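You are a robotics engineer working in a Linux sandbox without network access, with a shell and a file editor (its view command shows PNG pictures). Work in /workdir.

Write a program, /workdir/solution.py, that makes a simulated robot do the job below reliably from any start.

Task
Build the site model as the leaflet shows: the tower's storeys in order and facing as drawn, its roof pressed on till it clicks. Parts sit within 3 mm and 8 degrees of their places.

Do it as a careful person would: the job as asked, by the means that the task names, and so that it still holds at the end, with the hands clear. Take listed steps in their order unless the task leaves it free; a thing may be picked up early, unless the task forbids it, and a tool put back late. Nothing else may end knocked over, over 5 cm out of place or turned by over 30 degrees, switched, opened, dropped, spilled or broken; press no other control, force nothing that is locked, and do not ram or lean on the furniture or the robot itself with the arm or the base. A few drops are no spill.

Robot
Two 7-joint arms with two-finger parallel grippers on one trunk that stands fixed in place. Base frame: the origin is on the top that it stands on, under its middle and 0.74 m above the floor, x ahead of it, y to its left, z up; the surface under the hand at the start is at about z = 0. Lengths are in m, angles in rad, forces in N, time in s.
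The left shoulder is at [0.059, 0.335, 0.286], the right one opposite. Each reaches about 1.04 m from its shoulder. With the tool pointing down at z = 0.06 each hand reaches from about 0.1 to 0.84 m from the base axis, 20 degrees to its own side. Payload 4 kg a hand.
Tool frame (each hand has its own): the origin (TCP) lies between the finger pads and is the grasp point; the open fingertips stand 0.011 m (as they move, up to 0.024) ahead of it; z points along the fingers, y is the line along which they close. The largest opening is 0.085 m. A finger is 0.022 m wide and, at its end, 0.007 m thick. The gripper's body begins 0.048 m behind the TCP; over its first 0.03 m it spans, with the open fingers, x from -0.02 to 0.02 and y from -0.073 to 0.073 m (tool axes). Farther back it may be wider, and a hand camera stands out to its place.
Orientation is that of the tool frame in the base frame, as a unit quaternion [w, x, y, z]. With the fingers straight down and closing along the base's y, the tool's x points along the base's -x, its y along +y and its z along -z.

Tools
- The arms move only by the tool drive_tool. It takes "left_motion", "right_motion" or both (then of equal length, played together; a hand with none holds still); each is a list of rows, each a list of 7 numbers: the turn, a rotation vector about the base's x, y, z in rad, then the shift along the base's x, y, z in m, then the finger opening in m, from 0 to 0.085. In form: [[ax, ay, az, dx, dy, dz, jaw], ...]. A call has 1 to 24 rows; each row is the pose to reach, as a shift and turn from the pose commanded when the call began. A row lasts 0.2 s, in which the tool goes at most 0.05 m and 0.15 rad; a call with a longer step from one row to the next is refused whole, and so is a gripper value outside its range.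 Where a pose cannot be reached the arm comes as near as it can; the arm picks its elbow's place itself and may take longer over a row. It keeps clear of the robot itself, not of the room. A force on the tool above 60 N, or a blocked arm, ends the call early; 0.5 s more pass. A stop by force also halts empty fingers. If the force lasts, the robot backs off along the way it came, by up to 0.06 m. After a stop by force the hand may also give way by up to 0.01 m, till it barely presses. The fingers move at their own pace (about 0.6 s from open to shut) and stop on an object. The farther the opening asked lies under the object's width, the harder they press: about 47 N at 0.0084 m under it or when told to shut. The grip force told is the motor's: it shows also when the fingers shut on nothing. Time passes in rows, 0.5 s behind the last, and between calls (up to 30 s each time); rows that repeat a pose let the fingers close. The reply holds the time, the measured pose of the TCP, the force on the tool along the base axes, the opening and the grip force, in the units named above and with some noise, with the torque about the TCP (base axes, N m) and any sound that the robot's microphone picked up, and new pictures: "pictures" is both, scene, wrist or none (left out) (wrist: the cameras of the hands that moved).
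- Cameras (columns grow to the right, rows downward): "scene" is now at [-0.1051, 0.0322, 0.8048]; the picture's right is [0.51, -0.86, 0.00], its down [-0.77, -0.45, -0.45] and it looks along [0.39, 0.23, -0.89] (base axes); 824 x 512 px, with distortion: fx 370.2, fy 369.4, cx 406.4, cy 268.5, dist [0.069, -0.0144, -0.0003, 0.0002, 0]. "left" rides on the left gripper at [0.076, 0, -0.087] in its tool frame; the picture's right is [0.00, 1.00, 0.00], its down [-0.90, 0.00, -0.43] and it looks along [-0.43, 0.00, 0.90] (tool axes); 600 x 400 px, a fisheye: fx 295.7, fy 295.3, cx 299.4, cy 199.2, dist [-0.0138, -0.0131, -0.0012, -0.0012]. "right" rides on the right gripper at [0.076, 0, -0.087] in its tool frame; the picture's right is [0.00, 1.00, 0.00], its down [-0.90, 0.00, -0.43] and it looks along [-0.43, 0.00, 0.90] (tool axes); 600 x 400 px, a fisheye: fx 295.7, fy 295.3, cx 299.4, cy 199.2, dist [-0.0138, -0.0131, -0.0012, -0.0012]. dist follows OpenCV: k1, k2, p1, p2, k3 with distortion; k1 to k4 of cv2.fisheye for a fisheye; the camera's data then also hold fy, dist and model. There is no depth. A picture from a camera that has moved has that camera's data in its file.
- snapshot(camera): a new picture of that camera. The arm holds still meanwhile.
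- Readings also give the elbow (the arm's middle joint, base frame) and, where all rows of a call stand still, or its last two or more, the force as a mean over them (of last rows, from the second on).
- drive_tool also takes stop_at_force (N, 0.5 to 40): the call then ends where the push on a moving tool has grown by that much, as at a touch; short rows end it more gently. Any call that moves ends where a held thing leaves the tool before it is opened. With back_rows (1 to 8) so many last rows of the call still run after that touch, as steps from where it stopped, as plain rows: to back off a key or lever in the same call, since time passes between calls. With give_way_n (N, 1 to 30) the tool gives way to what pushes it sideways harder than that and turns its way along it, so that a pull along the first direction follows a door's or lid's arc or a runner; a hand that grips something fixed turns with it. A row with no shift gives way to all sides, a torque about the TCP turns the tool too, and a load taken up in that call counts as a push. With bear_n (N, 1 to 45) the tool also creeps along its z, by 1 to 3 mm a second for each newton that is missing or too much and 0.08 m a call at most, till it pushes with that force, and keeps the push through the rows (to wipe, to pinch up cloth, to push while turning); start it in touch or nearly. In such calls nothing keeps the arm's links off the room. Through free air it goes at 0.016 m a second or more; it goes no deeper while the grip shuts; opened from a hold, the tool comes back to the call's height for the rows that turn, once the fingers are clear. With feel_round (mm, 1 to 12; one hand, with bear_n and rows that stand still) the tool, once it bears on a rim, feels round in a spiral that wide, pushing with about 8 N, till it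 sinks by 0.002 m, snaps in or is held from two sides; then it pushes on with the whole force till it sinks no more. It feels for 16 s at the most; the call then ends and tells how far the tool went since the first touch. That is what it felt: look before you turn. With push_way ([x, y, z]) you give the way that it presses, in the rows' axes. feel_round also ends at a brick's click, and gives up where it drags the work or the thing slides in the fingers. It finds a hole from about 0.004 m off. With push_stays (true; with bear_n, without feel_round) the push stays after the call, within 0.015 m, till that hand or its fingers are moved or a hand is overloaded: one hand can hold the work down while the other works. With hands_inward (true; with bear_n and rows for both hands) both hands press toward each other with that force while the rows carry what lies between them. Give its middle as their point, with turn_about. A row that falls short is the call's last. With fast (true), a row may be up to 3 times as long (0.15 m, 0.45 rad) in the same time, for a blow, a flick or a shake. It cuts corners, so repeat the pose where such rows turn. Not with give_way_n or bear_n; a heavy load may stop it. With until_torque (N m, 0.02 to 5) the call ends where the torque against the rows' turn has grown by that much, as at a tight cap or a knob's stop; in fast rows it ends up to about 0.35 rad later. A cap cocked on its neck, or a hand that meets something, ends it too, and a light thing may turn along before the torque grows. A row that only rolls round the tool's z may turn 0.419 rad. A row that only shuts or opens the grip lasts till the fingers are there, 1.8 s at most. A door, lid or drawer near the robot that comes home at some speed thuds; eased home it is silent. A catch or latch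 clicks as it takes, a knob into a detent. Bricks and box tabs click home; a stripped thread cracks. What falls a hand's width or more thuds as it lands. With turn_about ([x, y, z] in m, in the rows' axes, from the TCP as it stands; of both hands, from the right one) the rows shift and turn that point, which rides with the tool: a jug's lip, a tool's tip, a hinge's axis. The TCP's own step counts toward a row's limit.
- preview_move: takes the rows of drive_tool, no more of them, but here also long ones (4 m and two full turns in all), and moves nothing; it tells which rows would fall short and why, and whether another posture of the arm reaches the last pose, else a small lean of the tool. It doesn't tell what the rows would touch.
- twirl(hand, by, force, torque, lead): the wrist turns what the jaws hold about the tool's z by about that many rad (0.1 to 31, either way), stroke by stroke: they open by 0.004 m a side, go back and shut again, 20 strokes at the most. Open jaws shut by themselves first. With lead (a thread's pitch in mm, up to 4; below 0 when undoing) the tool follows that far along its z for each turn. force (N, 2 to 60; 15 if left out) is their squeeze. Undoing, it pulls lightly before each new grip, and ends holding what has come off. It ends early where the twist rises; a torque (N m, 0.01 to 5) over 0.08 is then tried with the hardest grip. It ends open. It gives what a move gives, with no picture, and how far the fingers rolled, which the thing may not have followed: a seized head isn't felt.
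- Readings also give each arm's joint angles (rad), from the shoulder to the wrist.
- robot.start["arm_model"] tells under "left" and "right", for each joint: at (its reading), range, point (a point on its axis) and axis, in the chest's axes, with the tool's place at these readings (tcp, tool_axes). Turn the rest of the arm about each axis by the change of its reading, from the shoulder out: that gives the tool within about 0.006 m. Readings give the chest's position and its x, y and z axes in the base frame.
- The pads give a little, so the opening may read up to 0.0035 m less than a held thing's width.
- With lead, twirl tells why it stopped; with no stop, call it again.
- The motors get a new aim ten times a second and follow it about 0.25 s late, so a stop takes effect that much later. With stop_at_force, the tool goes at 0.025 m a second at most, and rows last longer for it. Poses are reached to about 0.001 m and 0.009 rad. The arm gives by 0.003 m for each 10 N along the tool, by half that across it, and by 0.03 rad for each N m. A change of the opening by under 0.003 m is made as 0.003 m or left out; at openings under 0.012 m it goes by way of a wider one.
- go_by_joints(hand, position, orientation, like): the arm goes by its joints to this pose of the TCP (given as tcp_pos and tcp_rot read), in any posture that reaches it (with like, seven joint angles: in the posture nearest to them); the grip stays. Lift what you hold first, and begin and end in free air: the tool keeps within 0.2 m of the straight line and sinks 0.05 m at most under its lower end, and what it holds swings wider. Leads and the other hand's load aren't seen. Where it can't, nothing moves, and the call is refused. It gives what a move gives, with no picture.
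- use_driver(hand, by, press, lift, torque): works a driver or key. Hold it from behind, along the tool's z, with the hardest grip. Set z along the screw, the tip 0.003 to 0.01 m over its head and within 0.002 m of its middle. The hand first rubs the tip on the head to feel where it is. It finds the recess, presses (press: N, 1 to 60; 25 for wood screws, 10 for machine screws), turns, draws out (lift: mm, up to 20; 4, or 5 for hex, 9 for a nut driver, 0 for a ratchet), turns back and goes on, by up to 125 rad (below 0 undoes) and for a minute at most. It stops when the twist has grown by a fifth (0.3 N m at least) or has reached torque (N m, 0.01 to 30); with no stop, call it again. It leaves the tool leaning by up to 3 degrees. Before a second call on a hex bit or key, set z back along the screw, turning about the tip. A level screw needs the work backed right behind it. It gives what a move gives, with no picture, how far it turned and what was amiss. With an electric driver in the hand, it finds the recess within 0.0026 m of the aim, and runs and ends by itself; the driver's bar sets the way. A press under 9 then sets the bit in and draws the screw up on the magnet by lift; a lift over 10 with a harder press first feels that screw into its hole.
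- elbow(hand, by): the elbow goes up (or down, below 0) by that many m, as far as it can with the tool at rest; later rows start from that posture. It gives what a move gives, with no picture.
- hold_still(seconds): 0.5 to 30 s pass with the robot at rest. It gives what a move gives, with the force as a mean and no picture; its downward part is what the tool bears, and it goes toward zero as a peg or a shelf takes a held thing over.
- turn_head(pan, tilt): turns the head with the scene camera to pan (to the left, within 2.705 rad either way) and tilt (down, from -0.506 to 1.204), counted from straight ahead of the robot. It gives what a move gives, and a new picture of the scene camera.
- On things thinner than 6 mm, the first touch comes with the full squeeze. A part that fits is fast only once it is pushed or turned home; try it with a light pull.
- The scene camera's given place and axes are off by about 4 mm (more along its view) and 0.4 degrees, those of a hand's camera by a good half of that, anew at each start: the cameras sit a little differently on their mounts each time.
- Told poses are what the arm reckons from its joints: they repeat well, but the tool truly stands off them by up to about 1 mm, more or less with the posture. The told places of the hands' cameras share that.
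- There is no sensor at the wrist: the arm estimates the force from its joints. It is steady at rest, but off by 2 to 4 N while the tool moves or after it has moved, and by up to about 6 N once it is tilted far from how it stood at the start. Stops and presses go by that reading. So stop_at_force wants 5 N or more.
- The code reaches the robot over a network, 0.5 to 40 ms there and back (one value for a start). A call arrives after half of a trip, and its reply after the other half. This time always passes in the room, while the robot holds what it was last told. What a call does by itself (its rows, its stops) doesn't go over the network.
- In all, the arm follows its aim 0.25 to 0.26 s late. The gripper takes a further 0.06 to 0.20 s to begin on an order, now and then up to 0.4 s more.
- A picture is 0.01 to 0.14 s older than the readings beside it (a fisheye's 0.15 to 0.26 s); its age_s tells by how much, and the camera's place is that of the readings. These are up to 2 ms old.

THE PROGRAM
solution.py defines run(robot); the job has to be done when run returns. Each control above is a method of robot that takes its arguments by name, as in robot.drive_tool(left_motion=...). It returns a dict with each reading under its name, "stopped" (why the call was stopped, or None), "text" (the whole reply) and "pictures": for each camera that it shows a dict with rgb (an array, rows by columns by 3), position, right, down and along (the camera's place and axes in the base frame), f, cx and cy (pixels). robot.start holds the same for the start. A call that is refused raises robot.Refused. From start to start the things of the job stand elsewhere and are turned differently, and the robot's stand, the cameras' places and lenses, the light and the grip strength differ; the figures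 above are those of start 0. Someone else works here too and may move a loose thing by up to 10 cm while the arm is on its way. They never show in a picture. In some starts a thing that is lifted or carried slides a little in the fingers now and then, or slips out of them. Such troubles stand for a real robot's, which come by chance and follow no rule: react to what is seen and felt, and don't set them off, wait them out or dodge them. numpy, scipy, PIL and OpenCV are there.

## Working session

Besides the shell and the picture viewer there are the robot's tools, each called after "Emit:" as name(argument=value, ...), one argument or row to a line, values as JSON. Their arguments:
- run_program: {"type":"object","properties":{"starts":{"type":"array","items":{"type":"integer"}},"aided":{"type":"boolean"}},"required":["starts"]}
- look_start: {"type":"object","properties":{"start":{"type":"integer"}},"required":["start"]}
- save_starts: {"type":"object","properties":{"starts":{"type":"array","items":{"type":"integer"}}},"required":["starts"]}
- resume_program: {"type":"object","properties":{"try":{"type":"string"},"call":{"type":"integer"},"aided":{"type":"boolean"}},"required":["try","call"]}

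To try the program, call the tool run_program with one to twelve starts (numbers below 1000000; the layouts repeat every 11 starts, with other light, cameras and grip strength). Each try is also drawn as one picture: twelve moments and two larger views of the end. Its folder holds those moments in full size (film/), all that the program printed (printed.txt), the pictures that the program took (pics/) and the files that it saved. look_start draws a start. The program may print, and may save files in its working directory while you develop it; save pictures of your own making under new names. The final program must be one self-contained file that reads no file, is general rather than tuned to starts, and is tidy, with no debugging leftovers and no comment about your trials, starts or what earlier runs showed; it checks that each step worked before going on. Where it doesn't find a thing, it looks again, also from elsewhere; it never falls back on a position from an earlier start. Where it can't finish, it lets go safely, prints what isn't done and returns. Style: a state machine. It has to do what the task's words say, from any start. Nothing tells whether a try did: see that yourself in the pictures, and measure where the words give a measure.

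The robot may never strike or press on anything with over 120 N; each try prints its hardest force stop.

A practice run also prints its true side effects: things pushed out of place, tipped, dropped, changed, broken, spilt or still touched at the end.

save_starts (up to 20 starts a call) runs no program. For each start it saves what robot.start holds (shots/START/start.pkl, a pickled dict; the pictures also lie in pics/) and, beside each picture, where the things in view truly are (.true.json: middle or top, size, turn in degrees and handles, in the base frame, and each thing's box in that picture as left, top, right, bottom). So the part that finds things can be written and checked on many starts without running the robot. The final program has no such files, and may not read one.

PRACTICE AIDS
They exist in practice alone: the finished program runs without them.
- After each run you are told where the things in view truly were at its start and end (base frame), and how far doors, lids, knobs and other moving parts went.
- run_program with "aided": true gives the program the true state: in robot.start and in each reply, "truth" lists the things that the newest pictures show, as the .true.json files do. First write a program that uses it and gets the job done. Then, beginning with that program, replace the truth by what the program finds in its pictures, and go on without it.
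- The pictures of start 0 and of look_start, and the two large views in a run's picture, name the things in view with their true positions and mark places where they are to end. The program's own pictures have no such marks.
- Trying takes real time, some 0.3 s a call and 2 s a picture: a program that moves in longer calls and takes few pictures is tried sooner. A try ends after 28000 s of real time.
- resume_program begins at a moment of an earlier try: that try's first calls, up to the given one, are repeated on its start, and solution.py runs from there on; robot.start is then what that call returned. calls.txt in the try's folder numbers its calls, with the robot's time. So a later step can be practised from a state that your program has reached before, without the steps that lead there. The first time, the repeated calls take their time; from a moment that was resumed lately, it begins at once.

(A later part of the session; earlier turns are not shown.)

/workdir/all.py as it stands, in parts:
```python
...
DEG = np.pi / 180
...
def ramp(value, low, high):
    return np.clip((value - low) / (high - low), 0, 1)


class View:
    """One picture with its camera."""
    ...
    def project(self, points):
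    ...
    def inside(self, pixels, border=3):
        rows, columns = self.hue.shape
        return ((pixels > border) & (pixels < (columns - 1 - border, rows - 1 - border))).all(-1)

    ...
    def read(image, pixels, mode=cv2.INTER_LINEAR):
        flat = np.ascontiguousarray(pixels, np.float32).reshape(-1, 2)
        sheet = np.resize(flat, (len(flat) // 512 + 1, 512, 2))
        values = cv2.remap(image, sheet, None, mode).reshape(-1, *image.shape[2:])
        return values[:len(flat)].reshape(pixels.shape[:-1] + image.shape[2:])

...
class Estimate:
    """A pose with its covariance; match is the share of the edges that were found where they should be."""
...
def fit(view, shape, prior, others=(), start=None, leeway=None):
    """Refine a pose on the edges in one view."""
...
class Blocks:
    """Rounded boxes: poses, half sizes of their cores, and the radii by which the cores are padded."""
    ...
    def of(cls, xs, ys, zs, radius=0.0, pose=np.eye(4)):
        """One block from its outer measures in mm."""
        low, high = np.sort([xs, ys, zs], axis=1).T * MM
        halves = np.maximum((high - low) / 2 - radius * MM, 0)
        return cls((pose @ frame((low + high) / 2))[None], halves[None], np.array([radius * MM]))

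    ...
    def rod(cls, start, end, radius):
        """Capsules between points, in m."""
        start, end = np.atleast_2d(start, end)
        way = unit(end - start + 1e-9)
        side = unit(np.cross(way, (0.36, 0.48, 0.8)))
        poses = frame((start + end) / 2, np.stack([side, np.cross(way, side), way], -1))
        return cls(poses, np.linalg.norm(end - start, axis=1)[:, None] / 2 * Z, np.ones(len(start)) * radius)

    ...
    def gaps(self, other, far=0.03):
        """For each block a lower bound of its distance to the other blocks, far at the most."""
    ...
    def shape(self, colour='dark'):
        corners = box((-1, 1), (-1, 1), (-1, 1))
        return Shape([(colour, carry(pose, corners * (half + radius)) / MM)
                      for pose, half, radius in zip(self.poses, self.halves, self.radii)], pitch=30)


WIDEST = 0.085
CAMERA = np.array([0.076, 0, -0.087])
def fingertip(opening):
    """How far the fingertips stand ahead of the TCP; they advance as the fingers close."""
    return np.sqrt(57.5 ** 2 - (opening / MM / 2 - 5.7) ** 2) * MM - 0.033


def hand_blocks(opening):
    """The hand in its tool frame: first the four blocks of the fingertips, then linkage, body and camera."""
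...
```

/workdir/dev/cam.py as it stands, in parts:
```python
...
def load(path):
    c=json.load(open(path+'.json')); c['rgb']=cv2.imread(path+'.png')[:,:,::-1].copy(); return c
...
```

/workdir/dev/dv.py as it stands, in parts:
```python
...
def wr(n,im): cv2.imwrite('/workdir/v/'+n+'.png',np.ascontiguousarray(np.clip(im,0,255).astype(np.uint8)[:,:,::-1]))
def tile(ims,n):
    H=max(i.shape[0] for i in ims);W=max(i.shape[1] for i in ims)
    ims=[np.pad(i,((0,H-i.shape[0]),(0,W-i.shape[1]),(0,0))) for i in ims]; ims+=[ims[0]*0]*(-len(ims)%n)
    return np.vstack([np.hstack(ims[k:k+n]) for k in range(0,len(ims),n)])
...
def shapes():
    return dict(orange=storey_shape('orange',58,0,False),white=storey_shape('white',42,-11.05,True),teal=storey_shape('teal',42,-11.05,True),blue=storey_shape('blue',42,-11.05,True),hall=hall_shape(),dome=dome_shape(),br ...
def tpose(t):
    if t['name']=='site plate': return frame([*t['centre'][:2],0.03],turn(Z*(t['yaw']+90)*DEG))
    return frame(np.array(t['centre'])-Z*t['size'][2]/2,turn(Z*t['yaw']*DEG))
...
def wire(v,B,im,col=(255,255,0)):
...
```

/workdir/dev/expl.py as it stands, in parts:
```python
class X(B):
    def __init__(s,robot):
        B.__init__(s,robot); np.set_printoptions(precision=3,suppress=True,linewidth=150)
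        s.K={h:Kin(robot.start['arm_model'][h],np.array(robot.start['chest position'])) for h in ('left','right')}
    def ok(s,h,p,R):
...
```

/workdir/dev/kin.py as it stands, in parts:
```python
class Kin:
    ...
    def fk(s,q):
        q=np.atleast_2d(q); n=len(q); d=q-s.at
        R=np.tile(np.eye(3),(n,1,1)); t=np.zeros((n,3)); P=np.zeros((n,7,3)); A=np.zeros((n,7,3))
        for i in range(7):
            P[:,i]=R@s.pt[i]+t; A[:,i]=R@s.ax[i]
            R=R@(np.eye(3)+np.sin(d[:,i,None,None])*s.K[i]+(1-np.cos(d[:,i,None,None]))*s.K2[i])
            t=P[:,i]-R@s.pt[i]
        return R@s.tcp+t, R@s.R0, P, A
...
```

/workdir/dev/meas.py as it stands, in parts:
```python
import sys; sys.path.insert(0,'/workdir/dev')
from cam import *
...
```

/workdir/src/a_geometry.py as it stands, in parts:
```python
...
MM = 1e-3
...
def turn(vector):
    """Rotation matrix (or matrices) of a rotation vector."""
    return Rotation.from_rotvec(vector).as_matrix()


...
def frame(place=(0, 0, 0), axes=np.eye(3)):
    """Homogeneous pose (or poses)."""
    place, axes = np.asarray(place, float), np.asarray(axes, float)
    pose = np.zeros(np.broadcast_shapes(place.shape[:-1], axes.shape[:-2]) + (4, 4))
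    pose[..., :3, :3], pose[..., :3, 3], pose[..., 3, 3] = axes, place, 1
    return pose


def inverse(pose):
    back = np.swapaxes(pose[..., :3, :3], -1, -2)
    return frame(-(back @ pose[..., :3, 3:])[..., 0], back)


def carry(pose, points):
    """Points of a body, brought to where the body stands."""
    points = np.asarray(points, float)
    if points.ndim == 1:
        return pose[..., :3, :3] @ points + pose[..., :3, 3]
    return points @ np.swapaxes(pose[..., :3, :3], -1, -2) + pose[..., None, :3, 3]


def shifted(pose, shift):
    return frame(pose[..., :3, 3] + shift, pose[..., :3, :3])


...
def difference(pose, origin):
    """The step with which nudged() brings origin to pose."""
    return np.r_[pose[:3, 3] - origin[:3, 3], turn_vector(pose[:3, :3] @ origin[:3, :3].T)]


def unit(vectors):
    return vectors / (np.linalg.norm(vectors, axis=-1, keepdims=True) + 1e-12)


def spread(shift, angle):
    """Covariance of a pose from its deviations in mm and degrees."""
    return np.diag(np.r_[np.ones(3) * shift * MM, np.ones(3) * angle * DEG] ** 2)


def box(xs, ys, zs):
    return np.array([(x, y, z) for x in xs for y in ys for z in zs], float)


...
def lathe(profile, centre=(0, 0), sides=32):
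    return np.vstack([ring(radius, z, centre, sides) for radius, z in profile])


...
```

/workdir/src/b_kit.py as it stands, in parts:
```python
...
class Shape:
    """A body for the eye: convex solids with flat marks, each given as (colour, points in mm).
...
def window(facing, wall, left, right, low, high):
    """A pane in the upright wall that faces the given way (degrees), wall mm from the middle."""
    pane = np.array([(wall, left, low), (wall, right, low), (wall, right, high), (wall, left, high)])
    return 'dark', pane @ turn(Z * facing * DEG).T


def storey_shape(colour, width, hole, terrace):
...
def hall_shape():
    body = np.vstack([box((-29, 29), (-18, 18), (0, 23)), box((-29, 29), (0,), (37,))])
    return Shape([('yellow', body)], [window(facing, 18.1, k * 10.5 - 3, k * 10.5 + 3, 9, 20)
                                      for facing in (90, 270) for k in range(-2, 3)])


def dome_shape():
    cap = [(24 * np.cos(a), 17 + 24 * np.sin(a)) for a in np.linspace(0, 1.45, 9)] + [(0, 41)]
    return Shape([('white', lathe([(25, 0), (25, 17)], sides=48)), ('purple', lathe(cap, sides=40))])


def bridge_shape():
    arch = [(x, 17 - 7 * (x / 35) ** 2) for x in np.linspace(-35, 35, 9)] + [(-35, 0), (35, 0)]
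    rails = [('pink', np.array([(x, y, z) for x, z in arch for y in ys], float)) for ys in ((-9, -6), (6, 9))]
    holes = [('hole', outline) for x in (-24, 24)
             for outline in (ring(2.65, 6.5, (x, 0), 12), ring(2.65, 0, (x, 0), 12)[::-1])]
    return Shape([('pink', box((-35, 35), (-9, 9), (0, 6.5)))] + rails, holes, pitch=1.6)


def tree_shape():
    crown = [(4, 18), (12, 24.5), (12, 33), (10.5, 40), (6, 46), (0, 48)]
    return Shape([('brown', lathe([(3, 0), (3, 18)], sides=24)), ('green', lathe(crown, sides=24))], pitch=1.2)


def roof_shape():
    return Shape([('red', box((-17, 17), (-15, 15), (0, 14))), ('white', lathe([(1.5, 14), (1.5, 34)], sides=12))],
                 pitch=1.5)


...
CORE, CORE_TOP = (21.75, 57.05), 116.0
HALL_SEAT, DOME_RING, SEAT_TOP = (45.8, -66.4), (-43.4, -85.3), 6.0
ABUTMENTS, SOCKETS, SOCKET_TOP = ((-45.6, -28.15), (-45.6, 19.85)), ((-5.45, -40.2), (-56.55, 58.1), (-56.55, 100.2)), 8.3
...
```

View /workdir/v/a.png

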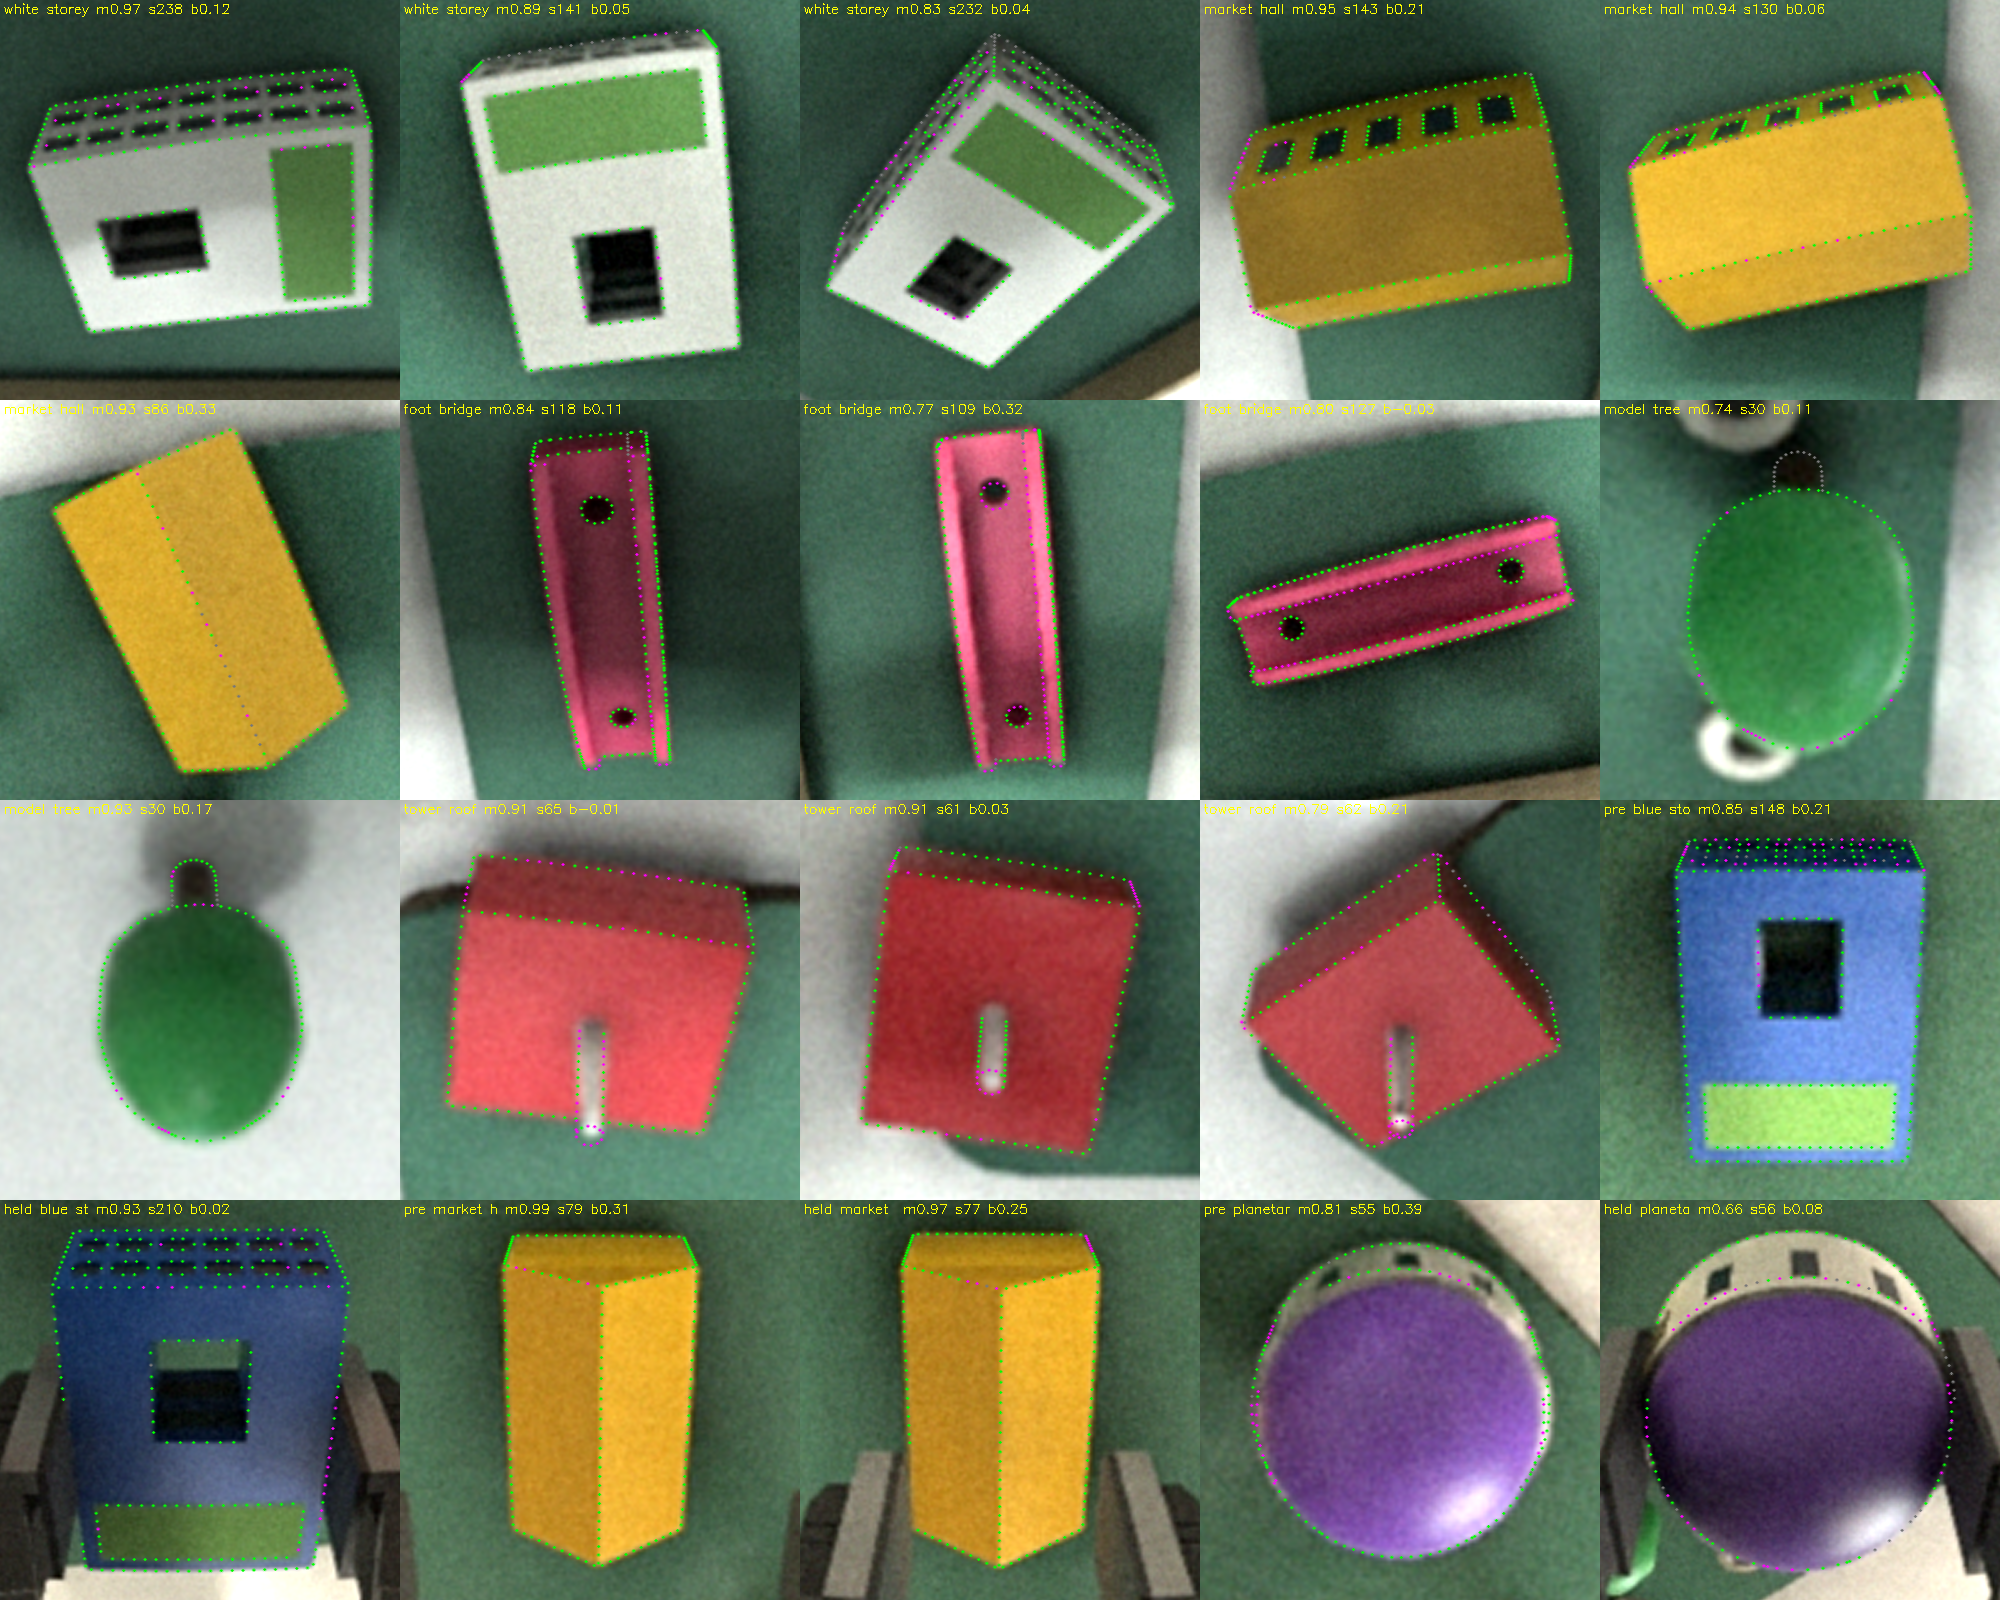

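```bash
cd /workdir
cat > /tmp/t.py <<'E'
exec(open('/workdir/dev/dv.py').read())
sys.path.insert(0,'/workdir/dev')
Rot=Rotation
exec(open('/workdir/dev/kin.py').read())
np.set_printoptions(precision=4)
s=pickle.load(open('shots/0/start.pkl','rb'))
for h in ('left','right'):
    K=Kin(s['arm_model'][h],np.array(s['chest position']))
    p,R,P,A=K.fk(np.zeros(7)); print(h,p,R,P,A,sep='\n')
S=shapes()
old=pickle.load(open('/workdir/dev/old.pkl','rb'))
f,M,P,items=old[1]
ims=[]
for i in (3,):
    v=View(items[i][1],M)
    g=np.stack(np.meshgrid(np.arange(-.32,-.12,.0002),np.arange(-.02,-.12,-.0002)),-1)
    W=np.stack([P[0,3]+g[...,1],P[1,3]+g[...,0],0*g[...,0]+0.0165],-1)
    im=(v.read(v.rgb,v.project(W),cv2.INTER_CUBIC)*300).clip(0,255).astype(np.uint8).copy()
    for k in range(0,1000,50): cv2.line(im,(k,0),(k,500),(255,0,0),1); cv2.putText(im,str(-320+k//5),(k+2,12),0,0.4,(255,255,0))
    for k in range(0,500,50): cv2.line(im,(0,k),(1000,k),(255,0,0),1); cv2.putText(im,str(-20-k//5),(2,k+12),0,0.4,(255,255,0))
    ims.append(im)
# dome drum unrolled
for f,M,P,items in old[1:]:
  for tg,pic,T,w in items:
    if 'dome' not in tg: continue
    v=View(pic,M); t=[t for t in T if 'dome' in t['name']][0]
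    p=tpose(t); e=fit(v,S['dome'],Estimate(p,spread(3,[10,10,.1]))); e=fit(v,S['dome'],Estimate(e.pose,spread(3,[10,10,.1])))
    a,z=np.meshgrid(np.arange(0,360,0.36)*DEG,np.arange(0.024,-0.004,-0.0002))
    W=carry(e.pose,np.stack([.025*np.cos(a),.025*np.sin(a),z],-1).reshape(-1,3)).reshape(*a.shape,3)
    im=(v.read(v.rgb,v.project(W),cv2.INTER_CUBIC)*350).clip(0,255).astype(np.uint8).copy()
    for k in range(12): cv2.line(im,(int(k*1000/12),0),(int(k*1000/12),15),(255,0,0),1)
    for z in (0,5,10,15,20): cv2.line(im,(0,120-z*5),(1000,120-z*5),(255,0,0),1) if z in(0,) else [cv2.line(im,(x,120-z*5),(x+5,120-z*5),(255,255,0),1) for x in range(0,1000,40)]
    ims.append(im)
wr('a',np.vstack([i[:,:1000] for i in ims]))
E
python3 /tmp/t.py
```

```text
left
[[0.0599 0.3285 1.3303]]
[[[-1.      0.0001 -0.    ]
  [-0.0001 -1.      0.0001]
  [-0.      0.0001  1.    ]]]
[[[0.06   0.3298 0.1574]
  [0.06   0.3352 0.2857]
  [0.06   0.3415 0.4961]
  [0.06   0.3352 0.7065]
  [0.0599 0.3288 0.9149]
  [0.06   0.3286 1.0208]
  [0.0599 0.3285 1.1883]]]
[[[ 0.      0.     -1.    ]
  [-0.0001  1.      0.    ]
  [-0.0001  0.      1.    ]
  [ 0.      1.      0.    ]
  [-0.     -0.      1.    ]
  [-0.      1.     -0.    ]
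  [-0.      0.      1.    ]]]
right
[[ 0.0599 -0.3289  1.3303]]
[[[-1.      0.0001  0.0001]
  [-0.0001 -1.      0.    ]
  [ 0.0001  0.      1.    ]]]
[[[ 0.06   -0.3302  0.1574]
  [ 0.06   -0.3356  0.2857]
  [ 0.06   -0.342   0.4961]
  [ 0.06   -0.3356  0.7065]
  [ 0.06   -0.3292  0.9149]
  [ 0.0599 -0.329   1.0208]
  [ 0.0599 -0.3289  1.1883]]]
[[[ 0.      0.      1.    ]
  [ 0.      1.      0.    ]
  [-0.0001  0.     -1.    ]
  [-0.      1.      0.    ]
  [-0.0001  0.     -1.    ]
  [ 0.0001  1.     -0.    ]
  [-0.0001 -0.     -1.    ]]]
```

View /workdir/v/a.png

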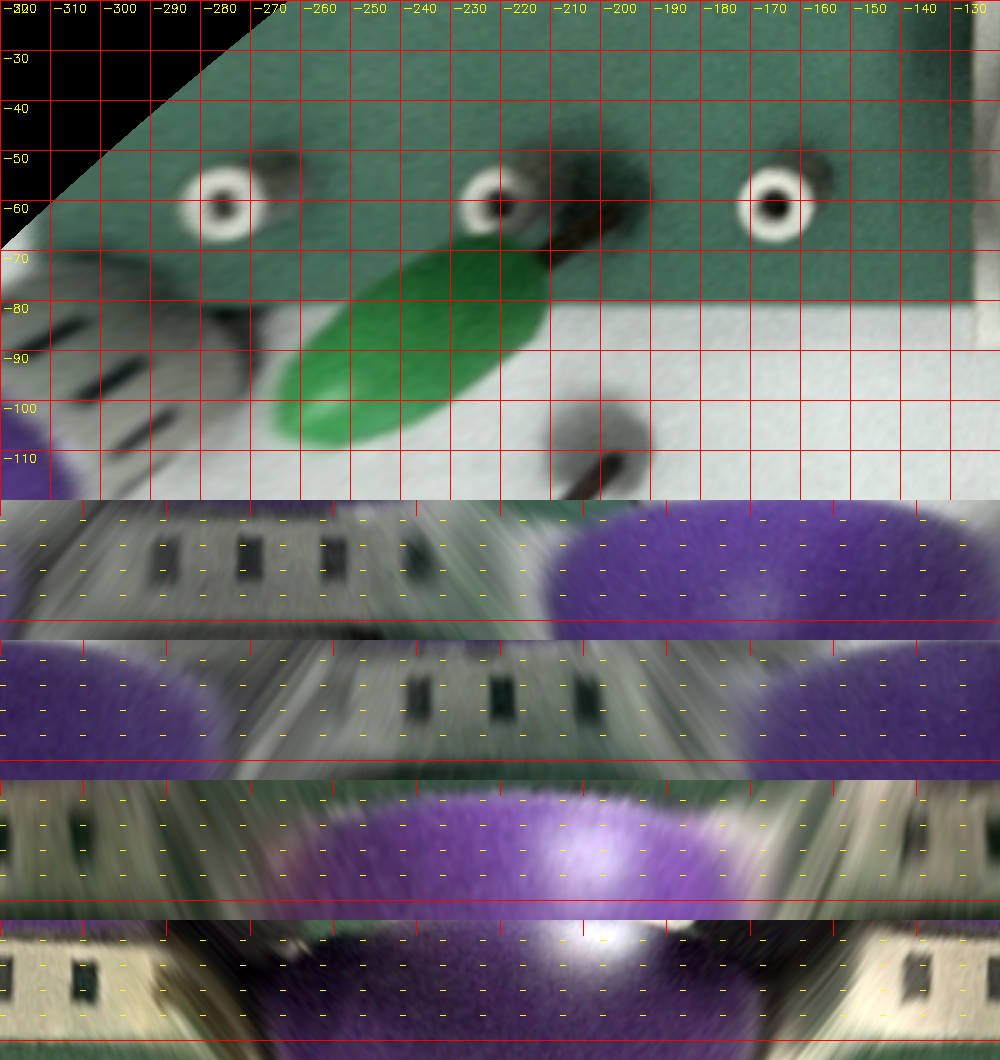

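```bash
cd /workdir; python3 - <<'E'
s=open('src/b_kit.py').read()
a=s.index("def dome_shape"); b=s.index("def bridge_shape")
s=s[:a]+'''def dome_shape():
    cap = [(23.5 * np.cos(a), 20 + 21 * np.sin(a)) for a in np.linspace(0, 1.45, 9)] + [(0, 41)]
    return Shape([('white', lathe([(25, 0), (25, 20)], sides=48)), ('purple', lathe(cap, sides=40))],
                 [window(facing, 25.1, -2.1, 2.1, 7.5, 16.5) for facing in range(0, 360, 30)])


'''+s[b:]
s+='''

def board_shape():
    return Shape([('board', box((-125, 125), (-330, 330), (-8, 0)))], pitch=8.0)
'''
open('src/b_kit.py','w').write(s)
E
cat > src/f_parts.py <<'E'


# ------------------------------------------------------------------ kinds of parts and the leaflet

class Kind:
    """What is known of one kind of part; measures in mm, origin in the middle of its underside.

    sides: for each way to pinch it (bearing of the line of closing in degrees, width, half length, low, high).
    turns: in how many turns about its upright it looks the same. rests: what may point up once it has toppled.
    """

    def __init__(self, colour, shape, blocks, sides, turns, rests, least_view=0):
        self.colour, self.shape, self.blocks, self.sides = colour, shape, blocks, sides
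        self.twins = frame(axes=turn(np.arange(turns)[:, None] * Z * 2 * np.pi / turns))
        self.rests = [Rotation.align_vectors([Z], [up])[0].as_matrix() for up in [Z, *rests]]
        self.least_view = least_view * DEG

    def lying(self, axes, x, y, floor):
        """The pose (or poses) in which the part, turned so, has its middle over x, y and rests on the floor."""
        middle = axes @ self.shape.middle
        lowest = (axes[..., 2, :] @ self.shape.corners.T).min(-1)
        return frame(np.stack(np.broadcast_arrays(x - middle[..., 0], y - middle[..., 1], floor - lowest), -1), axes)

    @cached_property
    def grips(self):
        """All sound ways to hold the part: tool poses in its frame, widths, and costs."""
        found = []
        for bearing, width, half, low, high in self.sides:
            face = box(np.linspace(-half, half, 2 * int(half / 2) + 1), (0,), np.linspace(low, high, 9)) * MM
            spots = box(np.linspace(-1, 1, 5) * max(0.7 * half, 7), (0,), np.linspace(low + 4, high + 2, 6)) * MM
            pitches = turn(np.arange(0, 360, 7.5)[:, None] * DEG * Y)
            axes = np.concatenate([pitches, pitches @ turn(Z * np.pi)])
            tools = frame(spots[:, None] - axes[:, :, 2] * (fingertip(width * MM) - 10 * MM), axes).reshape(-1, 4, 4)
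            on_pad = (carry(inverse(tools), face) - Z * fingertip(width * MM)) / MM
            touch = (np.abs(on_pad[..., 0]) < 9.5) & (on_pad[..., 2] < -1.5) & (on_pad[..., 2] > -34)
            if half:
                firmness = touch.mean(1) * 2 * half * (high - low) / 260
            else:
                firmness = touch.mean(1) * (high - low) / 9
            middle = touch @ face / np.maximum(touch.sum(1), 1)[:, None]
            cost = 3 * np.maximum(0, 1 - firmness) + np.abs(middle[:, 0]) / (25 * MM)
            tools = frame(axes=turn(Z * (bearing - 90) * DEG)) @ tools
            keep = firmness > 0.45
            keep[keep] = clearance(hand_blocks(width * MM)[4:], tools[keep], self.blocks) > 2 * MM
            found.append((tools[keep], np.full(keep.sum(), width * MM), cost[keep]))
        return [np.concatenate(column) for column in zip(*found)]


def clearance(blocks, poses, obstacles, far=0.03):
    """The room between the blocks and the obstacles at each of the poses."""
    if len(poses) == 0:
        return np.zeros(0)
    return blocks.at(poses).gaps(obstacles, far).reshape(len(poses), -1).min(1)


def make_kinds():
    def storey(colour, width=42, hole=-11.05, terrace=True):
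        return Kind(colour, storey_shape(colour, width, hole, terrace),
                    Blocks.of((-29, 29), (-width / 2, width / 2), (0, 22)),
                    [(90, width, 28, 1, 21), (0, 58, width / 2 - 1, 1, 21)], 1 if terrace else 2, [X, -X, Y, -Y, -Z])

    return {
        'hall': Kind('yellow', hall_shape(),
                     Blocks.of((-29, 29), (-18, 18), (0, 23)) + Blocks.of((-29, 29), (-14, 14), (9, 37), 8),
                     [(90, 36, 28, 1, 22), (0, 58, 14, 1, 26)], 2, [X, Y, (0, 14, -18)]),
        'dome': Kind('purple', dome_shape(),
                     Blocks.of((-25, 25), (-25, 25), (-9, 41), 25) + Blocks.of((-19, 19), (-19, 19), (0, 20)),
                     [(90, 50, 0, 1, 20)], 12, [X, (1, 0, -1), -Z]),
        'bridge': Kind('pink', bridge_shape(), Blocks.of((-35, 35), (-9, 9), (0, 16)),
                       [(90, 18, 24, 1, 15), (0, 70, 8, 0, 9)], 2, [Y, -Z]),
        'tree': Kind('green', tree_shape(), Blocks.of((-12, 12), (-12, 12), (-2, 48), 11),
                     [(90, 24, 0, 24.5, 33)], 24, [X, (1, 0, 0.37)], least_view=48),
        'orange storey': storey('orange', 58, 0, False), 'white storey': storey('white'),
        'teal storey': storey('teal'), 'blue storey': storey('blue'),
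        'roof': Kind('red', roof_shape(),
                     Blocks.of((-17, 17), (-15, 15), (0, 14)) + Blocks.of((-2, 2), (-2, 2), (14, 34)),
                     [(90, 30, 16, 1, 13), (0, 34, 14, 1, 13)], 2, [X, Y, (20, 0, -15.5), (0, 20, -13.5)])}


class Place:
    """Where a part belongs on the plate, and how far above that (entry, mm) it first meets its seat."""

    def __init__(self, kind, at, z, bearing, entry, hole=0.0):
        axes = turn(Z * bearing * DEG)
        self.kind, self.entry = kind, entry * MM
        self.pose = frame((np.r_[at, z] - axes @ X * hole) * MM, axes)


def leaflet_steps():
    """The leaflet's steps in order; the places within one step may be filled in any order."""
    tower = [('orange storey', 90, 0), ('white storey', -90, -11.05), ('teal storey', 90, -11.05),
             ('white storey', -90, -11.05), ('blue storey', 90, -11.05), ('roof', 90, 0)]
    return ([[Place('hall', HALL_SEAT, 0, 90, SEAT_TOP)], [Place('dome', DOME_RING, 0, 0, SEAT_TOP)],
             [Place('bridge', np.mean(ABUTMENTS, 0), SOCKET_TOP, 90, 6.5)],
             [Place('tree', at, 0, 0, SOCKET_TOP) for at in SOCKETS]]
            + [[Place(kind, CORE, 22 * level, bearing, CORE_TOP - 22 * level, hole)]
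               for level, (kind, bearing, hole) in enumerate(tower)])


def plate_blocks():
    """The plate with all that is fixed on it, in its own frame."""
    def stud(at, half_x, half_y, top):
        return Blocks.of((at[0] - half_x, at[0] + half_x), (at[1] - half_y, at[1] + half_y), (-5, top))

    blocks = (Blocks.of((-80, 80), (-120, 120), (-22, 0)) + stud(CORE, 7, 9, CORE_TOP)
              + stud(HALL_SEAT, 21.5, 32.5, SEAT_TOP) + stud(DOME_RING, 28, 28, SEAT_TOP))
    for at in SOCKETS:
        blocks += stud(at, 7, 7, SOCKET_TOP)
    for at in ABUTMENTS:
        blocks += stud(at, 9, 6, SOCKET_TOP) + stud(at, 2.5, 2.5, SOCKET_TOP + 6.5)
    return blocks
E
sed -i '1s/^/from functools import cached_property\n\n/' src/a_geometry.py
cat > src/g_arm.py <<'E'


# ------------------------------------------------------------------ the arm

class Chain:
    """The joints of one arm. All postures planned here keep the third joint at zero, elbow up."""

    LOW = np.array([-2.6, -0.7, -0.1, 0.35, -2.2, 0.15, -2.85])
    HIGH = np.array([2.6, 1.6, 0.1, 2.46, 2.2, 1.95, 2.85])

    def __init__(self, model, chest):
        axes, points = np.array(model['axis'], float), np.array(model['point']) + chest
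        tool = frame(np.array(model['tcp']) + chest, Rotation.from_matrix(np.array(model['tool_axes']).T).as_matrix())
        for joint in reversed(range(7)):
            undo = self._about(points[joint], unit(axes[joint]) * -model['at'][joint])
            points[joint:], axes[joint:], tool = carry(undo, points[joint:]), axes[joint:] @ undo[:3, :3].T, undo @ tool
        self.points, self.axes, self.tool = points, unit(axes), tool
        self.foot = points[0] * (1, 1, 0)

    @staticmethod
    def _about(point, vector):
        axes = turn(vector)
        return frame(point - axes @ point, axes)

    def forward(self, angles):
        """Tool poses, and the places of shoulder, elbow and wrist, for rows of joint angles."""
        pose, places = np.eye(4), []
        for joint, (point, axis) in enumerate(zip(self.points, self.axes)):
            pose = pose @ self._about(point, angles[:, joint, None] * axis)
            if joint % 2:
                places.append(carry(pose, point))
        return pose @ self.tool, places

    def solve(self, tools):
        """Joint angles for tool poses, and how far (rad) they stay within the joints' ranges."""
        shoulder, elbow, wrist = self.points[[1, 3, 5]]
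        upper, fore = elbow[2] - shoulder[2], wrist[2] - elbow[2]
        goal = carry(tools @ inverse(self.tool), wrist) - (*self.foot[:2], shoulder[2])
        out, aside = np.hypot(goal[:, 0], goal[:, 1]) + 1e-9, wrist[1] - self.foot[1]
        swing = np.arctan2(goal[:, 1], goal[:, 0]) - np.arcsin(np.clip(aside / out, -1, 1))
        bend = np.arccos(np.clip((out ** 2 + goal[:, 2] ** 2 - upper ** 2 - fore ** 2) / (2 * upper * fore), -1, 1))
        lean = np.arctan2(out, goal[:, 2]) - np.arctan2(fore * np.sin(bend), upper + fore * np.cos(bend))
        forearm = turn(swing[:, None] * Z) @ turn((lean + bend)[:, None] * Y)
        rest = np.swapaxes(forearm, 1, 2) @ tools[:, :3, :3] @ self.tool[:3, :3].T
        angles = np.c_[swing, lean, 0 * lean, bend, np.arctan2(rest[:, 1, 2], rest[:, 0, 2]),
                       np.arccos(np.clip(rest[:, 2, 2], -1, 1)), np.arctan2(rest[:, 2, 1], -rest[:, 2, 0])]
        angles[:, ::2] *= np.sign(self.axes[::2, 2])
        return angles, np.delete(np.minimum(angles - self.LOW, self.HIGH - angles), 2, 1).min(1)

    def links(self, angles):
        """Upper arm, forearm and wrist as blocks: first all upper arms, then all forearms, then all wrists."""
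        shoulder, elbow, wrist = self.forward(angles)[1]
        return Blocks.rod(shoulder, elbow, 0.055) + Blocks.rod(elbow, wrist, 0.055) + Blocks.rod(wrist, wrist, 0.068)

    def pedestal(self):
        shoulder = self.foot + Z * self.points[1, 2]
        return Blocks.rod(self.foot - 0.1 * Z, shoulder, 0.055) + Blocks.rod(shoulder, shoulder, 0.085)


class Room:
    """What one arm has to keep clear of: small things that it works among, and large ones that it only passes."""

    def __init__(self, chain, small, large):
        self.chain, self.large = chain, large
        self.all = small + large + chain.pedestal()

    def check(self, tools, hand, least=0.0):
        """For each tool pose: joint angles, their room within the ranges, and the room around arm and hand."""
        angles, slack = self.chain.solve(tools)
        room, live = np.full(len(tools), -1.0), slack > 0
        if live.any():
            room[live] = self.chain.links(angles[live]).gaps(self.large).reshape(3, -1).min(0)
        for blocks in (hand[:2], hand[2:]):
            live &= room > least
            room[live] = np.minimum(room[live], clearance(blocks, tools[live], self.all, far=0.015))
        return angles, slack, room

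    def route(self, start, goal, hand):
        """Tool poses that lead from start to goal as low as is safe, or None."""
        ends = np.array([start, goal])
        angles, _ = self.chain.solve(ends)
        end_room = clearance(hand, ends, self.all)
        count = int(np.abs(angles[1] - angles[0]).max() / 0.06 + np.linalg.norm(difference(goal, start)[:3]) / 0.02) + 2
        sweep = self.chain.forward(np.linspace(*angles, count))[0]
        sweep[0], sweep[-1] = start, goal
        outward = unit((sweep[:, :3, 3] - self.chain.foot) * (1, 1, 0))
        levels = ends[:, 2, 3].min() + np.arange(0, 0.3, 0.025)
        detours = sorted(((level, out) for level in levels for out in (0, 0.04, 0.09, -0.05)),
                         key=lambda detour: detour[0] + 0.7 * abs(detour[1]))
        for level, out in detours:
            middle = shifted(sweep, np.maximum(level - sweep[:, 2, 3:], 0) * Z + out * outward)
            path = np.concatenate([line(start, middle[0]), middle, line(middle[-1], goal)])
            away = np.linalg.norm(path[:, None, :3, 3] - ends[:, :3, 3], axis=2)
            needed = np.minimum(0.014, (end_room + 0.25 * away).min(1) - 1.5 * MM)
            posture, slack = self.chain.solve(path)
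            if slack.min() < min(0, slack[0], slack[-1]) - 0.04 or np.abs(np.diff(posture, axis=0)).max() > 0.5:
                continue
            if (self.chain.links(posture).gaps(self.large).reshape(3, -1).min(0) > np.minimum(needed, 0)).all() and all(
                    (clearance(hand, path[part], self.all, far=0.015) >= needed[part]).all()
                    for part in (slice(0, None, 4), slice(None))):
                return [line(start, middle[0]), middle, line(middle[-1], goal)]
        return None


def line(start, goal, step=0.015):
    """Poses on the straight way from start to goal, both included."""
    change = difference(goal, start)
    share = np.linspace(0, 1, int(max(np.linalg.norm(change[:3]) / step, np.linalg.norm(change[3:]) / 0.06)) + 2)[:, None]
    return frame(start[:3, 3] + share * change[:3], turn(share * change[3:]) @ start[:3, :3])
E
cat > src/h_plan.py <<'E'


# ------------------------------------------------------------------ choosing a grip

STEEPEST = 62 * DEG
FINGER_GAP, RELEASE_GAP = 6.5 * MM, 3.5 * MM


def opened(width, gap):
    return min(WIDEST, width + 2 * gap)


def grip_costs(room, kind, poses, gap, chosen=None):
    """For each grip of a kind: what it costs to hold the part so at the best of the poses, and which pose that is."""
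    grips, widths, _ = kind.grips
    costs = np.full((len(poses), len(grips)), np.inf)
    tools = poses[:, None] @ grips
    usable = (-tools[..., 2, 2] > np.cos(STEEPEST)) & (np.abs(tools[..., 2, 1]) < 0.55)
    if chosen is not None:
        usable &= chosen
    for width in np.unique(widths):
        rows = usable & (widths == width)
        if not rows.any():
            continue
        hand = hand_blocks(width)[:2] + hand_blocks(opened(width, gap))
        hand += hand_blocks(width)[2:3]
        _, slack, room_left = room.check(tools[rows], hand, 1.5 * MM)
        cost = (np.arccos(np.clip(-tools[rows][:, 2, 2], -1, 1)) ** 2 + 1.5 * ramp(slack, 0.2, 0)
                + 3 * ramp(room_left, 5 * MM, 1.5 * MM) + 0.7 * ramp(room_left, 12 * MM, 3 * MM))
        costs[rows] = np.where(room_left > 1.5 * MM, cost, np.inf)
    return costs.min(0), costs.argmin(0)


def view_costs(kind):
    """How badly each grip lets the hand's camera see the part's foot."""
    grips = kind.grips[0]
    slant = np.arccos(unit(carry(grips, CAMERA) - kind.shape.middle)[:, 2])
    if kind.least_view:
        return np.where(slant > kind.least_view, ramp(slant, kind.least_view + 0.2, kind.least_view), np.inf)
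    return 1.5 * ramp(slant, 60 * DEG, 90 * DEG)
E
cat > /tmp/t.py <<'E'
exec(open('/workdir/dev/dv.py').read())
t=time.time(); K=make_kinds(); print({k:len(v.grips[0]) for k,v in K.items()},time.time()-t)
NAME={'orange storey block':'orange storey','white storey block':'white storey','teal storey block':'teal storey','blue storey block':'blue storey','market hall':'hall','planetarium dome':'dome','foot bridge':'bridge','model tree':'tree','tower roof':'roof'}
def layout(s):
    T={}
    for c in ('scene','left','right'):
        for t in json.load(open(f'shots/{s}/pics/000_{c}.true.json'))['things']: T[(t['name'],tuple(t['centre']))]=t
    return list(T.values())
for s in range(11):
    T=layout(s); st=pickle.load(open(f'shots/{s}/start.pkl','rb'))
    plate=tpose([t for t in T if t['name']=='site plate'][0]); px,py=plate[:2,3]
    h='left' if py>0 else 'right'; ch=Chain(st['arm_model'][h],np.array(st['chest position']))
    things=[]
    for t in T:
        if t['name'] not in NAME: continue
        k=K[NAME[t['name']]]; c=np.array(t['centre']); R=turn(Z*t['yaw']*DEG)
        if t['tilt']:
            d=c[:2]-(px+.037,py); e=np.abs(d)-(.125,.33); o=np.r_[np.sign(d)*(e==e.max()),0]
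            R=turn(np.cross(Z,o)*t['tilt']*DEG)@R
        things.append([NAME[t['name']],frame(c-R@k.shape.middle,R),False])
    large=Blocks.rod(np.array([0,0,0.]),np.array([-.03,0,.8]),0.055)+Blocks.of((-65,65),(-65,65),(60,90))
    for t in T:
        if 'leaflet' in t['name']:
            large+=Blocks.of((-8,40),(-218,218),(-20,310),0,frame(np.r_[t['centre'][:2],0],turn(Z*(t['yaw']+90)*DEG))@frame([-.0965,0,0],turn(Y*28*DEG)))
    base=Blocks.of((-500,900),(-1200,1200),(-100,0))+Blocks.of((-88,162),(-330,330),(-30,-22),0,plate)+plate_blocks().at(plate)
    out=[];t=time.time()
    for step in leaflet_steps():
      for pl in step:
        k=K[pl.kind]; th=[x for x in things if x[0]==pl.kind and not x[2]][0]
        small=base
        for x in things:
            if x is not th: small+=K[x[0]].blocks.at(x[1])
        room=Room(ch,small,large)
        a,ia=grip_costs(room,k,th[1]@k.twins,FINGER_GAP); b,ib=grip_costs(room,k,plate@pl.pose@k.twins,RELEASE_GAP)
        tot=a+b+k.grips[2]+view_costs(k); i=tot.argmin(); g=k.grips[0][i]
        tilt=np.arccos(-g[2,2])/DEG*-np.sign(g[2,0]); txt=''
        if np.isfinite(tot[i]):
            A=shifted(th[1]@k.twins[ia[i]]@g,Z*.04); Bp=shifted(plate@pl.pose@k.twins[ib[i]]@g,Z*(pl.entry+.012))
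            r=room.route(A,Bp,hand_blocks(k.grips[1][i])+k.blocks.at(inverse(g)))
            txt='NOROUTE' if r is None else 'z%d'%(r[1][:,2,3].max()*1e3)
        out.append('%s %.1f(%.1f,%.1f) t%d w%d %s'%(pl.kind[:4],tot[i],a.min(),b.min(),tilt,k.grips[1][i]*1e3,txt))
        th[1]=plate@pl.pose; th[2]=True
    print(s,round(time.time()-t),' | '.join(out))
E
python3 /tmp/t.py
```

```text
{'hall': 4740, 'dome': 2880, 'bridge': 3232, 'tree': 2848, 'orange storey': 4296, 'white storey': 4566, 'teal storey': 4566, 'blue storey': 4566, 'roof': 5290} 1.1196398735046387
0 3 hall 1.5(0.0,0.1) t7 w58 z105 | dome 2.8(0.0,2.1) t15 w50 z127 | brid 6.6(0.5,1.1) t29 w18 z127 | tree 0.7(0.0,0.1) t22 w24 z140 | tree 1.4(0.3,0.6) t45 w24 z185 | tree 0.8(0.1,0.3) t29 w24 z157 | oran 2.6(0.0,0.3) t22 w58 z201 | whit 3.4(0.7,0.5) t29 w58 z192 | teal 5.6(0.5,0.2) t45 w42 z196 | whit 1.8(0.0,0.3) t15 w58 z201 | blue 1.4(0.0,0.1) t7 w58 z199 | roof 3.1(0.5,0.8) t0 w34 z201
1 4 hall 2.2(0.0,0.1) t-15 w36 z106 | dome 2.8(0.0,2.1) t15 w50 z102 | brid 7.3(0.4,1.1) t29 w18 z127 | tree 0.7(0.0,0.1) t22 w24 z115 | tree 1.6(0.7,0.6) t45 w24 z185 | tree 0.8(0.3,0.3) t29 w24 z157 | oran 3.3(0.0,0.3) t29 w58 z200 | whit 3.1(0.3,0.5) t37 w58 z203 | teal 5.5(0.9,0.2) t45 w42 z196 | whit 1.6(0.0,0.3) t7 w58 z201 | blue 1.5(0.0,0.1) t7 w58 z201 | roof 3.4(0.5,0.8) t0 w34 z199
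2 3 hall 1.7(0.0,0.3) t15 w58 z105 | dome 4.2(0.0,3.4) t22 w50 z105 | brid inf(0.5,1.7) t0 w18  | tree 0.9(0.3,0.3) t29 w24 z133 | tree 1.7(0.0,0.8) t45 w24 z168 | tree 1.1(0.4,0.4) t37 w24 z181 | oran 2.9(0.0,0.3) t22 w58 z201 | whit 3.0(0.2,0.5) t29 w58 z200 | teal 4.0(1.2,0.4) t29 w58 z192 | whit 1.9(0.0,0.4) t15 w58 z199 | blue 2.1(0.0,0.3) t15 w58 z201 | roof 5.2(0.6,1.7) t7 w30 z196
3 3 hall 1.3(0.0,0.1) t7 w58 z104 | dome 3.5(0.0,3.0) t15 w50 z126 | brid inf(0.5,2.3) t0 w18  | tree 2.0(0.8,0.2) t45 w24 z157 | tree 1.2(0.5,0.4) t37 w24 z111 | tree 0.5(0.1,0.2) t22 w24 z165 | oran 3.7(0.5,0.3) t22 w58 z201 | whit 3.9(0.0,0.5) t15 w42 z204 | teal 4.9(1.9,0.1) t37 w58 z195 | whit 2.4(0.3,0.2) t7 w58 z193 | blue 1.5(0.0,0.0) t0 w42 z202 | roof 2.9(0.5,0.5) t0 w34 z201
4 4 hall 1.2(0.0,0.1) t7 w58 z104 | dome 3.7(0.0,3.0) t15 w50 z105 | brid 4.4(0.2,1.0) t22 w18 z151 | tree 1.1(0.4,0.1) t37 w24 z136 | tree 1.2(0.5,0.1) t37 w24 z136 | tree 0.5(0.1,0.0) t22 w24 z189 | oran 2.9(0.0,0.3) t22 w58 z201 | whit inf(inf,0.5) t0 w42  | teal 1.2(0.0,0.0) t0 w42 z204 | whit 1.2(0.0,0.0) t0 w42 z204 | blue 1.2(0.0,0.0) t0 w42 z202 | roof 3.1(0.8,0.5) t0 w34 z199
5 4 hall 1.4(0.0,0.1) t7 w58 z105 | dome 2.8(0.0,2.1) t15 w50 z102 | brid inf(0.5,1.1) t0 w18  | tree 0.7(0.0,0.1) t22 w24 z115 | tree 1.5(0.6,0.6) t45 w24 z185 | tree 1.3(0.6,0.3) t29 w24 z160 | oran 3.0(0.0,0.3) t29 w58 z200 | whit 3.7(0.7,0.5) t37 w58 z195 | teal 2.3(0.0,0.2) t0 w42 z204 | whit 1.6(0.0,0.3) t7 w58 z201 | blue 1.5(0.0,0.1) t7 w58 z201 | roof 4.9(1.1,0.8) t0 w34 z200
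6 3 hall 1.2(0.0,0.1) t7 w58 z105 | dome 2.8(0.0,2.1) t15 w50 z103 | brid 6.6(0.5,1.1) t29 w18 z127 | tree 1.7(0.8,0.1) t45 w24 z160 | tree 1.4(0.6,0.6) t45 w24 z185 | tree 0.9(0.0,0.3) t29 w24 z135 | oran inf(0.0,0.3) t0 w58  | whit 3.4(0.7,0.5) t29 w58 z192 | teal inf(1.1,0.2) t0 w42  | whit 1.6(0.0,0.3) t7 w58 z201 | blue 1.5(0.0,0.1) t7 w58 z199 | roof 3.1(0.5,0.8) t0 w34 z201
7 3 hall 2.3(0.0,0.1) t-15 w36 z107 | dome 3.0(0.0,2.1) t15 w50 z105 | brid 6.6(0.5,1.1) t29 w18 z127 | tree 1.9(0.7,0.1) t45 w24 z132 | tree 1.4(0.3,0.6) t45 w24 z185 | tree 1.4(0.6,0.3) t45 w24 NOROUTE | oran 2.9(0.0,0.3) t22 w58 z201 | whit 3.3(0.1,0.5) t29 w42 z204 | teal inf(0.5,0.2) t0 w42  | whit 1.7(0.1,0.3) t7 w58 z201 | blue 1.5(0.0,0.1) t7 w58 z201 | roof 3.1(0.5,0.8) t0 w34 z201
8 4 hall 3.8(0.3,0.1) t-7 w36 z102 | dome 3.6(0.0,3.0) t15 w50 z105 | brid inf(0.5,2.2) t0 w18  | tree 2.7(1.8,0.2) t37 w24 z158 | tree 1.0(0.2,0.4) t37 w24 z169 | tree 0.5(0.0,0.2) t22 w24 z115 | oran 2.9(0.0,0.3) t22 w58 z201 | whit 6.5(2.0,0.5) t37 w42 z197 | teal 2.0(0.0,0.1) t0 w42 z204 | whit 1.7(0.0,0.2) t15 w42 z201 | blue 1.4(0.0,0.0) t0 w42 z204 | roof 2.9(0.5,0.5) t0 w34 z201
9 3 hall 1.3(0.0,0.1) t7 w58 z105 | dome 3.6(0.0,3.0) t15 w50 z105 | brid 9.0(0.5,2.2) t52 w18 z124 | tree 1.8(0.7,0.2) t45 w24 z135 | tree 2.8(1.9,0.4) t37 w24 z183 | tree 0.5(0.0,0.2) t22 w24 z115 | oran 2.9(0.0,0.3) t22 w58 z201 | whit inf(2.5,0.5) t0 w42  | teal 3.1(0.1,0.1) t7 w42 z204 | whit 1.7(0.0,0.2) t15 w42 z201 | blue 1.4(0.0,0.0) t0 w42 z204 | roof 2.9(0.5,0.5) t0 w34 z201
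10 3 hall 1.7(0.0,0.3) t15 w58 z105 | dome 4.1(0.0,3.4) t22 w50 z128 | brid inf(0.4,1.7) t0 w18  | tree 1.9(0.9,0.3) t45 w24 z210 | tree 1.7(0.1,0.8) t45 w24 z168 | tree 1.1(0.0,0.4) t29 w24 z140 | oran 2.9(0.0,0.3) t22 w58 z201 | whit inf(0.9,0.5) t0 w42  | teal 6.8(1.5,0.4) t45 w42 z196 | whit 2.1(0.0,0.4) t15 w58 z201 | blue 2.5(0.0,0.3) t15 w58 z201 | roof 4.0(0.5,1.7) t0 w34 z201
```

```bash
cd /workdir; cat > /tmp/t.py <<'E'
exec(open('/workdir/dev/dv.py').read())
old=pickle.load(open('/workdir/dev/old.pkl','rb'))
ims=[]
B=Blocks.of((-45,45),(-45,45),(0,60))+Blocks.of((-45,45),(-45,45),(60,160))+Blocks.of((-45,45),(-45,45),(160,260))
for f,M,P,items in old:
    for tg,pic,T,w in items:
        v=View(pic,M); u=v.project(np.array([0,0,.07]))
        if v.inside(u,35) and (u[1]<240 or abs(u[0]-300)<70 or abs(u[0]-300)>210):
            P_=carry(np.eye(4),box((-.09,.09),(-.09,.09),(0,.2)))
            im=np.clip(v.rgb**0.5*255,0,255).astype(np.uint8)
            raw=im.copy(); wire(v,B,im); im=cv2.addWeighted(im,0.4,raw,0.6,0)
            cv2.putText(im,str(v.eye.round(2)),(int(u[0])-80,int(u[1])-70),0,0.4,(255,0,0))
            ims.append(cv2.warpAffine(im,np.array([[2.5,0,225-2.5*u[0]],[0,2.5,225-2.5*u[1]]]),(450,450)))
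for s in (0,1,4,8):
    st=pickle.load(open(f'shots/{s}/start.pkl','rb')); v=View(st['pictures']['scene']); u=v.project(np.array([0,0,.07]))
    im=np.clip(v.rgb**0.5*255,0,255).astype(np.uint8); raw=im.copy(); wire(v,B,im); im=cv2.addWeighted(im,0.4,raw,0.6,0)
    print(v.eye)
    ims.insert(0,cv2.warpAffine(im,np.array([[2.,0,225-2*u[0]],[0,2.,225-2*u[1]]]),(450,450)))
print(len(ims)); wr('a',tile(ims[:12],4))
E
python3 /tmp/t.py
```

```text
[-0.11  0.03  0.8 ]
[-0.23 -0.18  0.91]
[ 0.07 -0.15  1.11]
[-0.16 -0.49  1.41]
8
```

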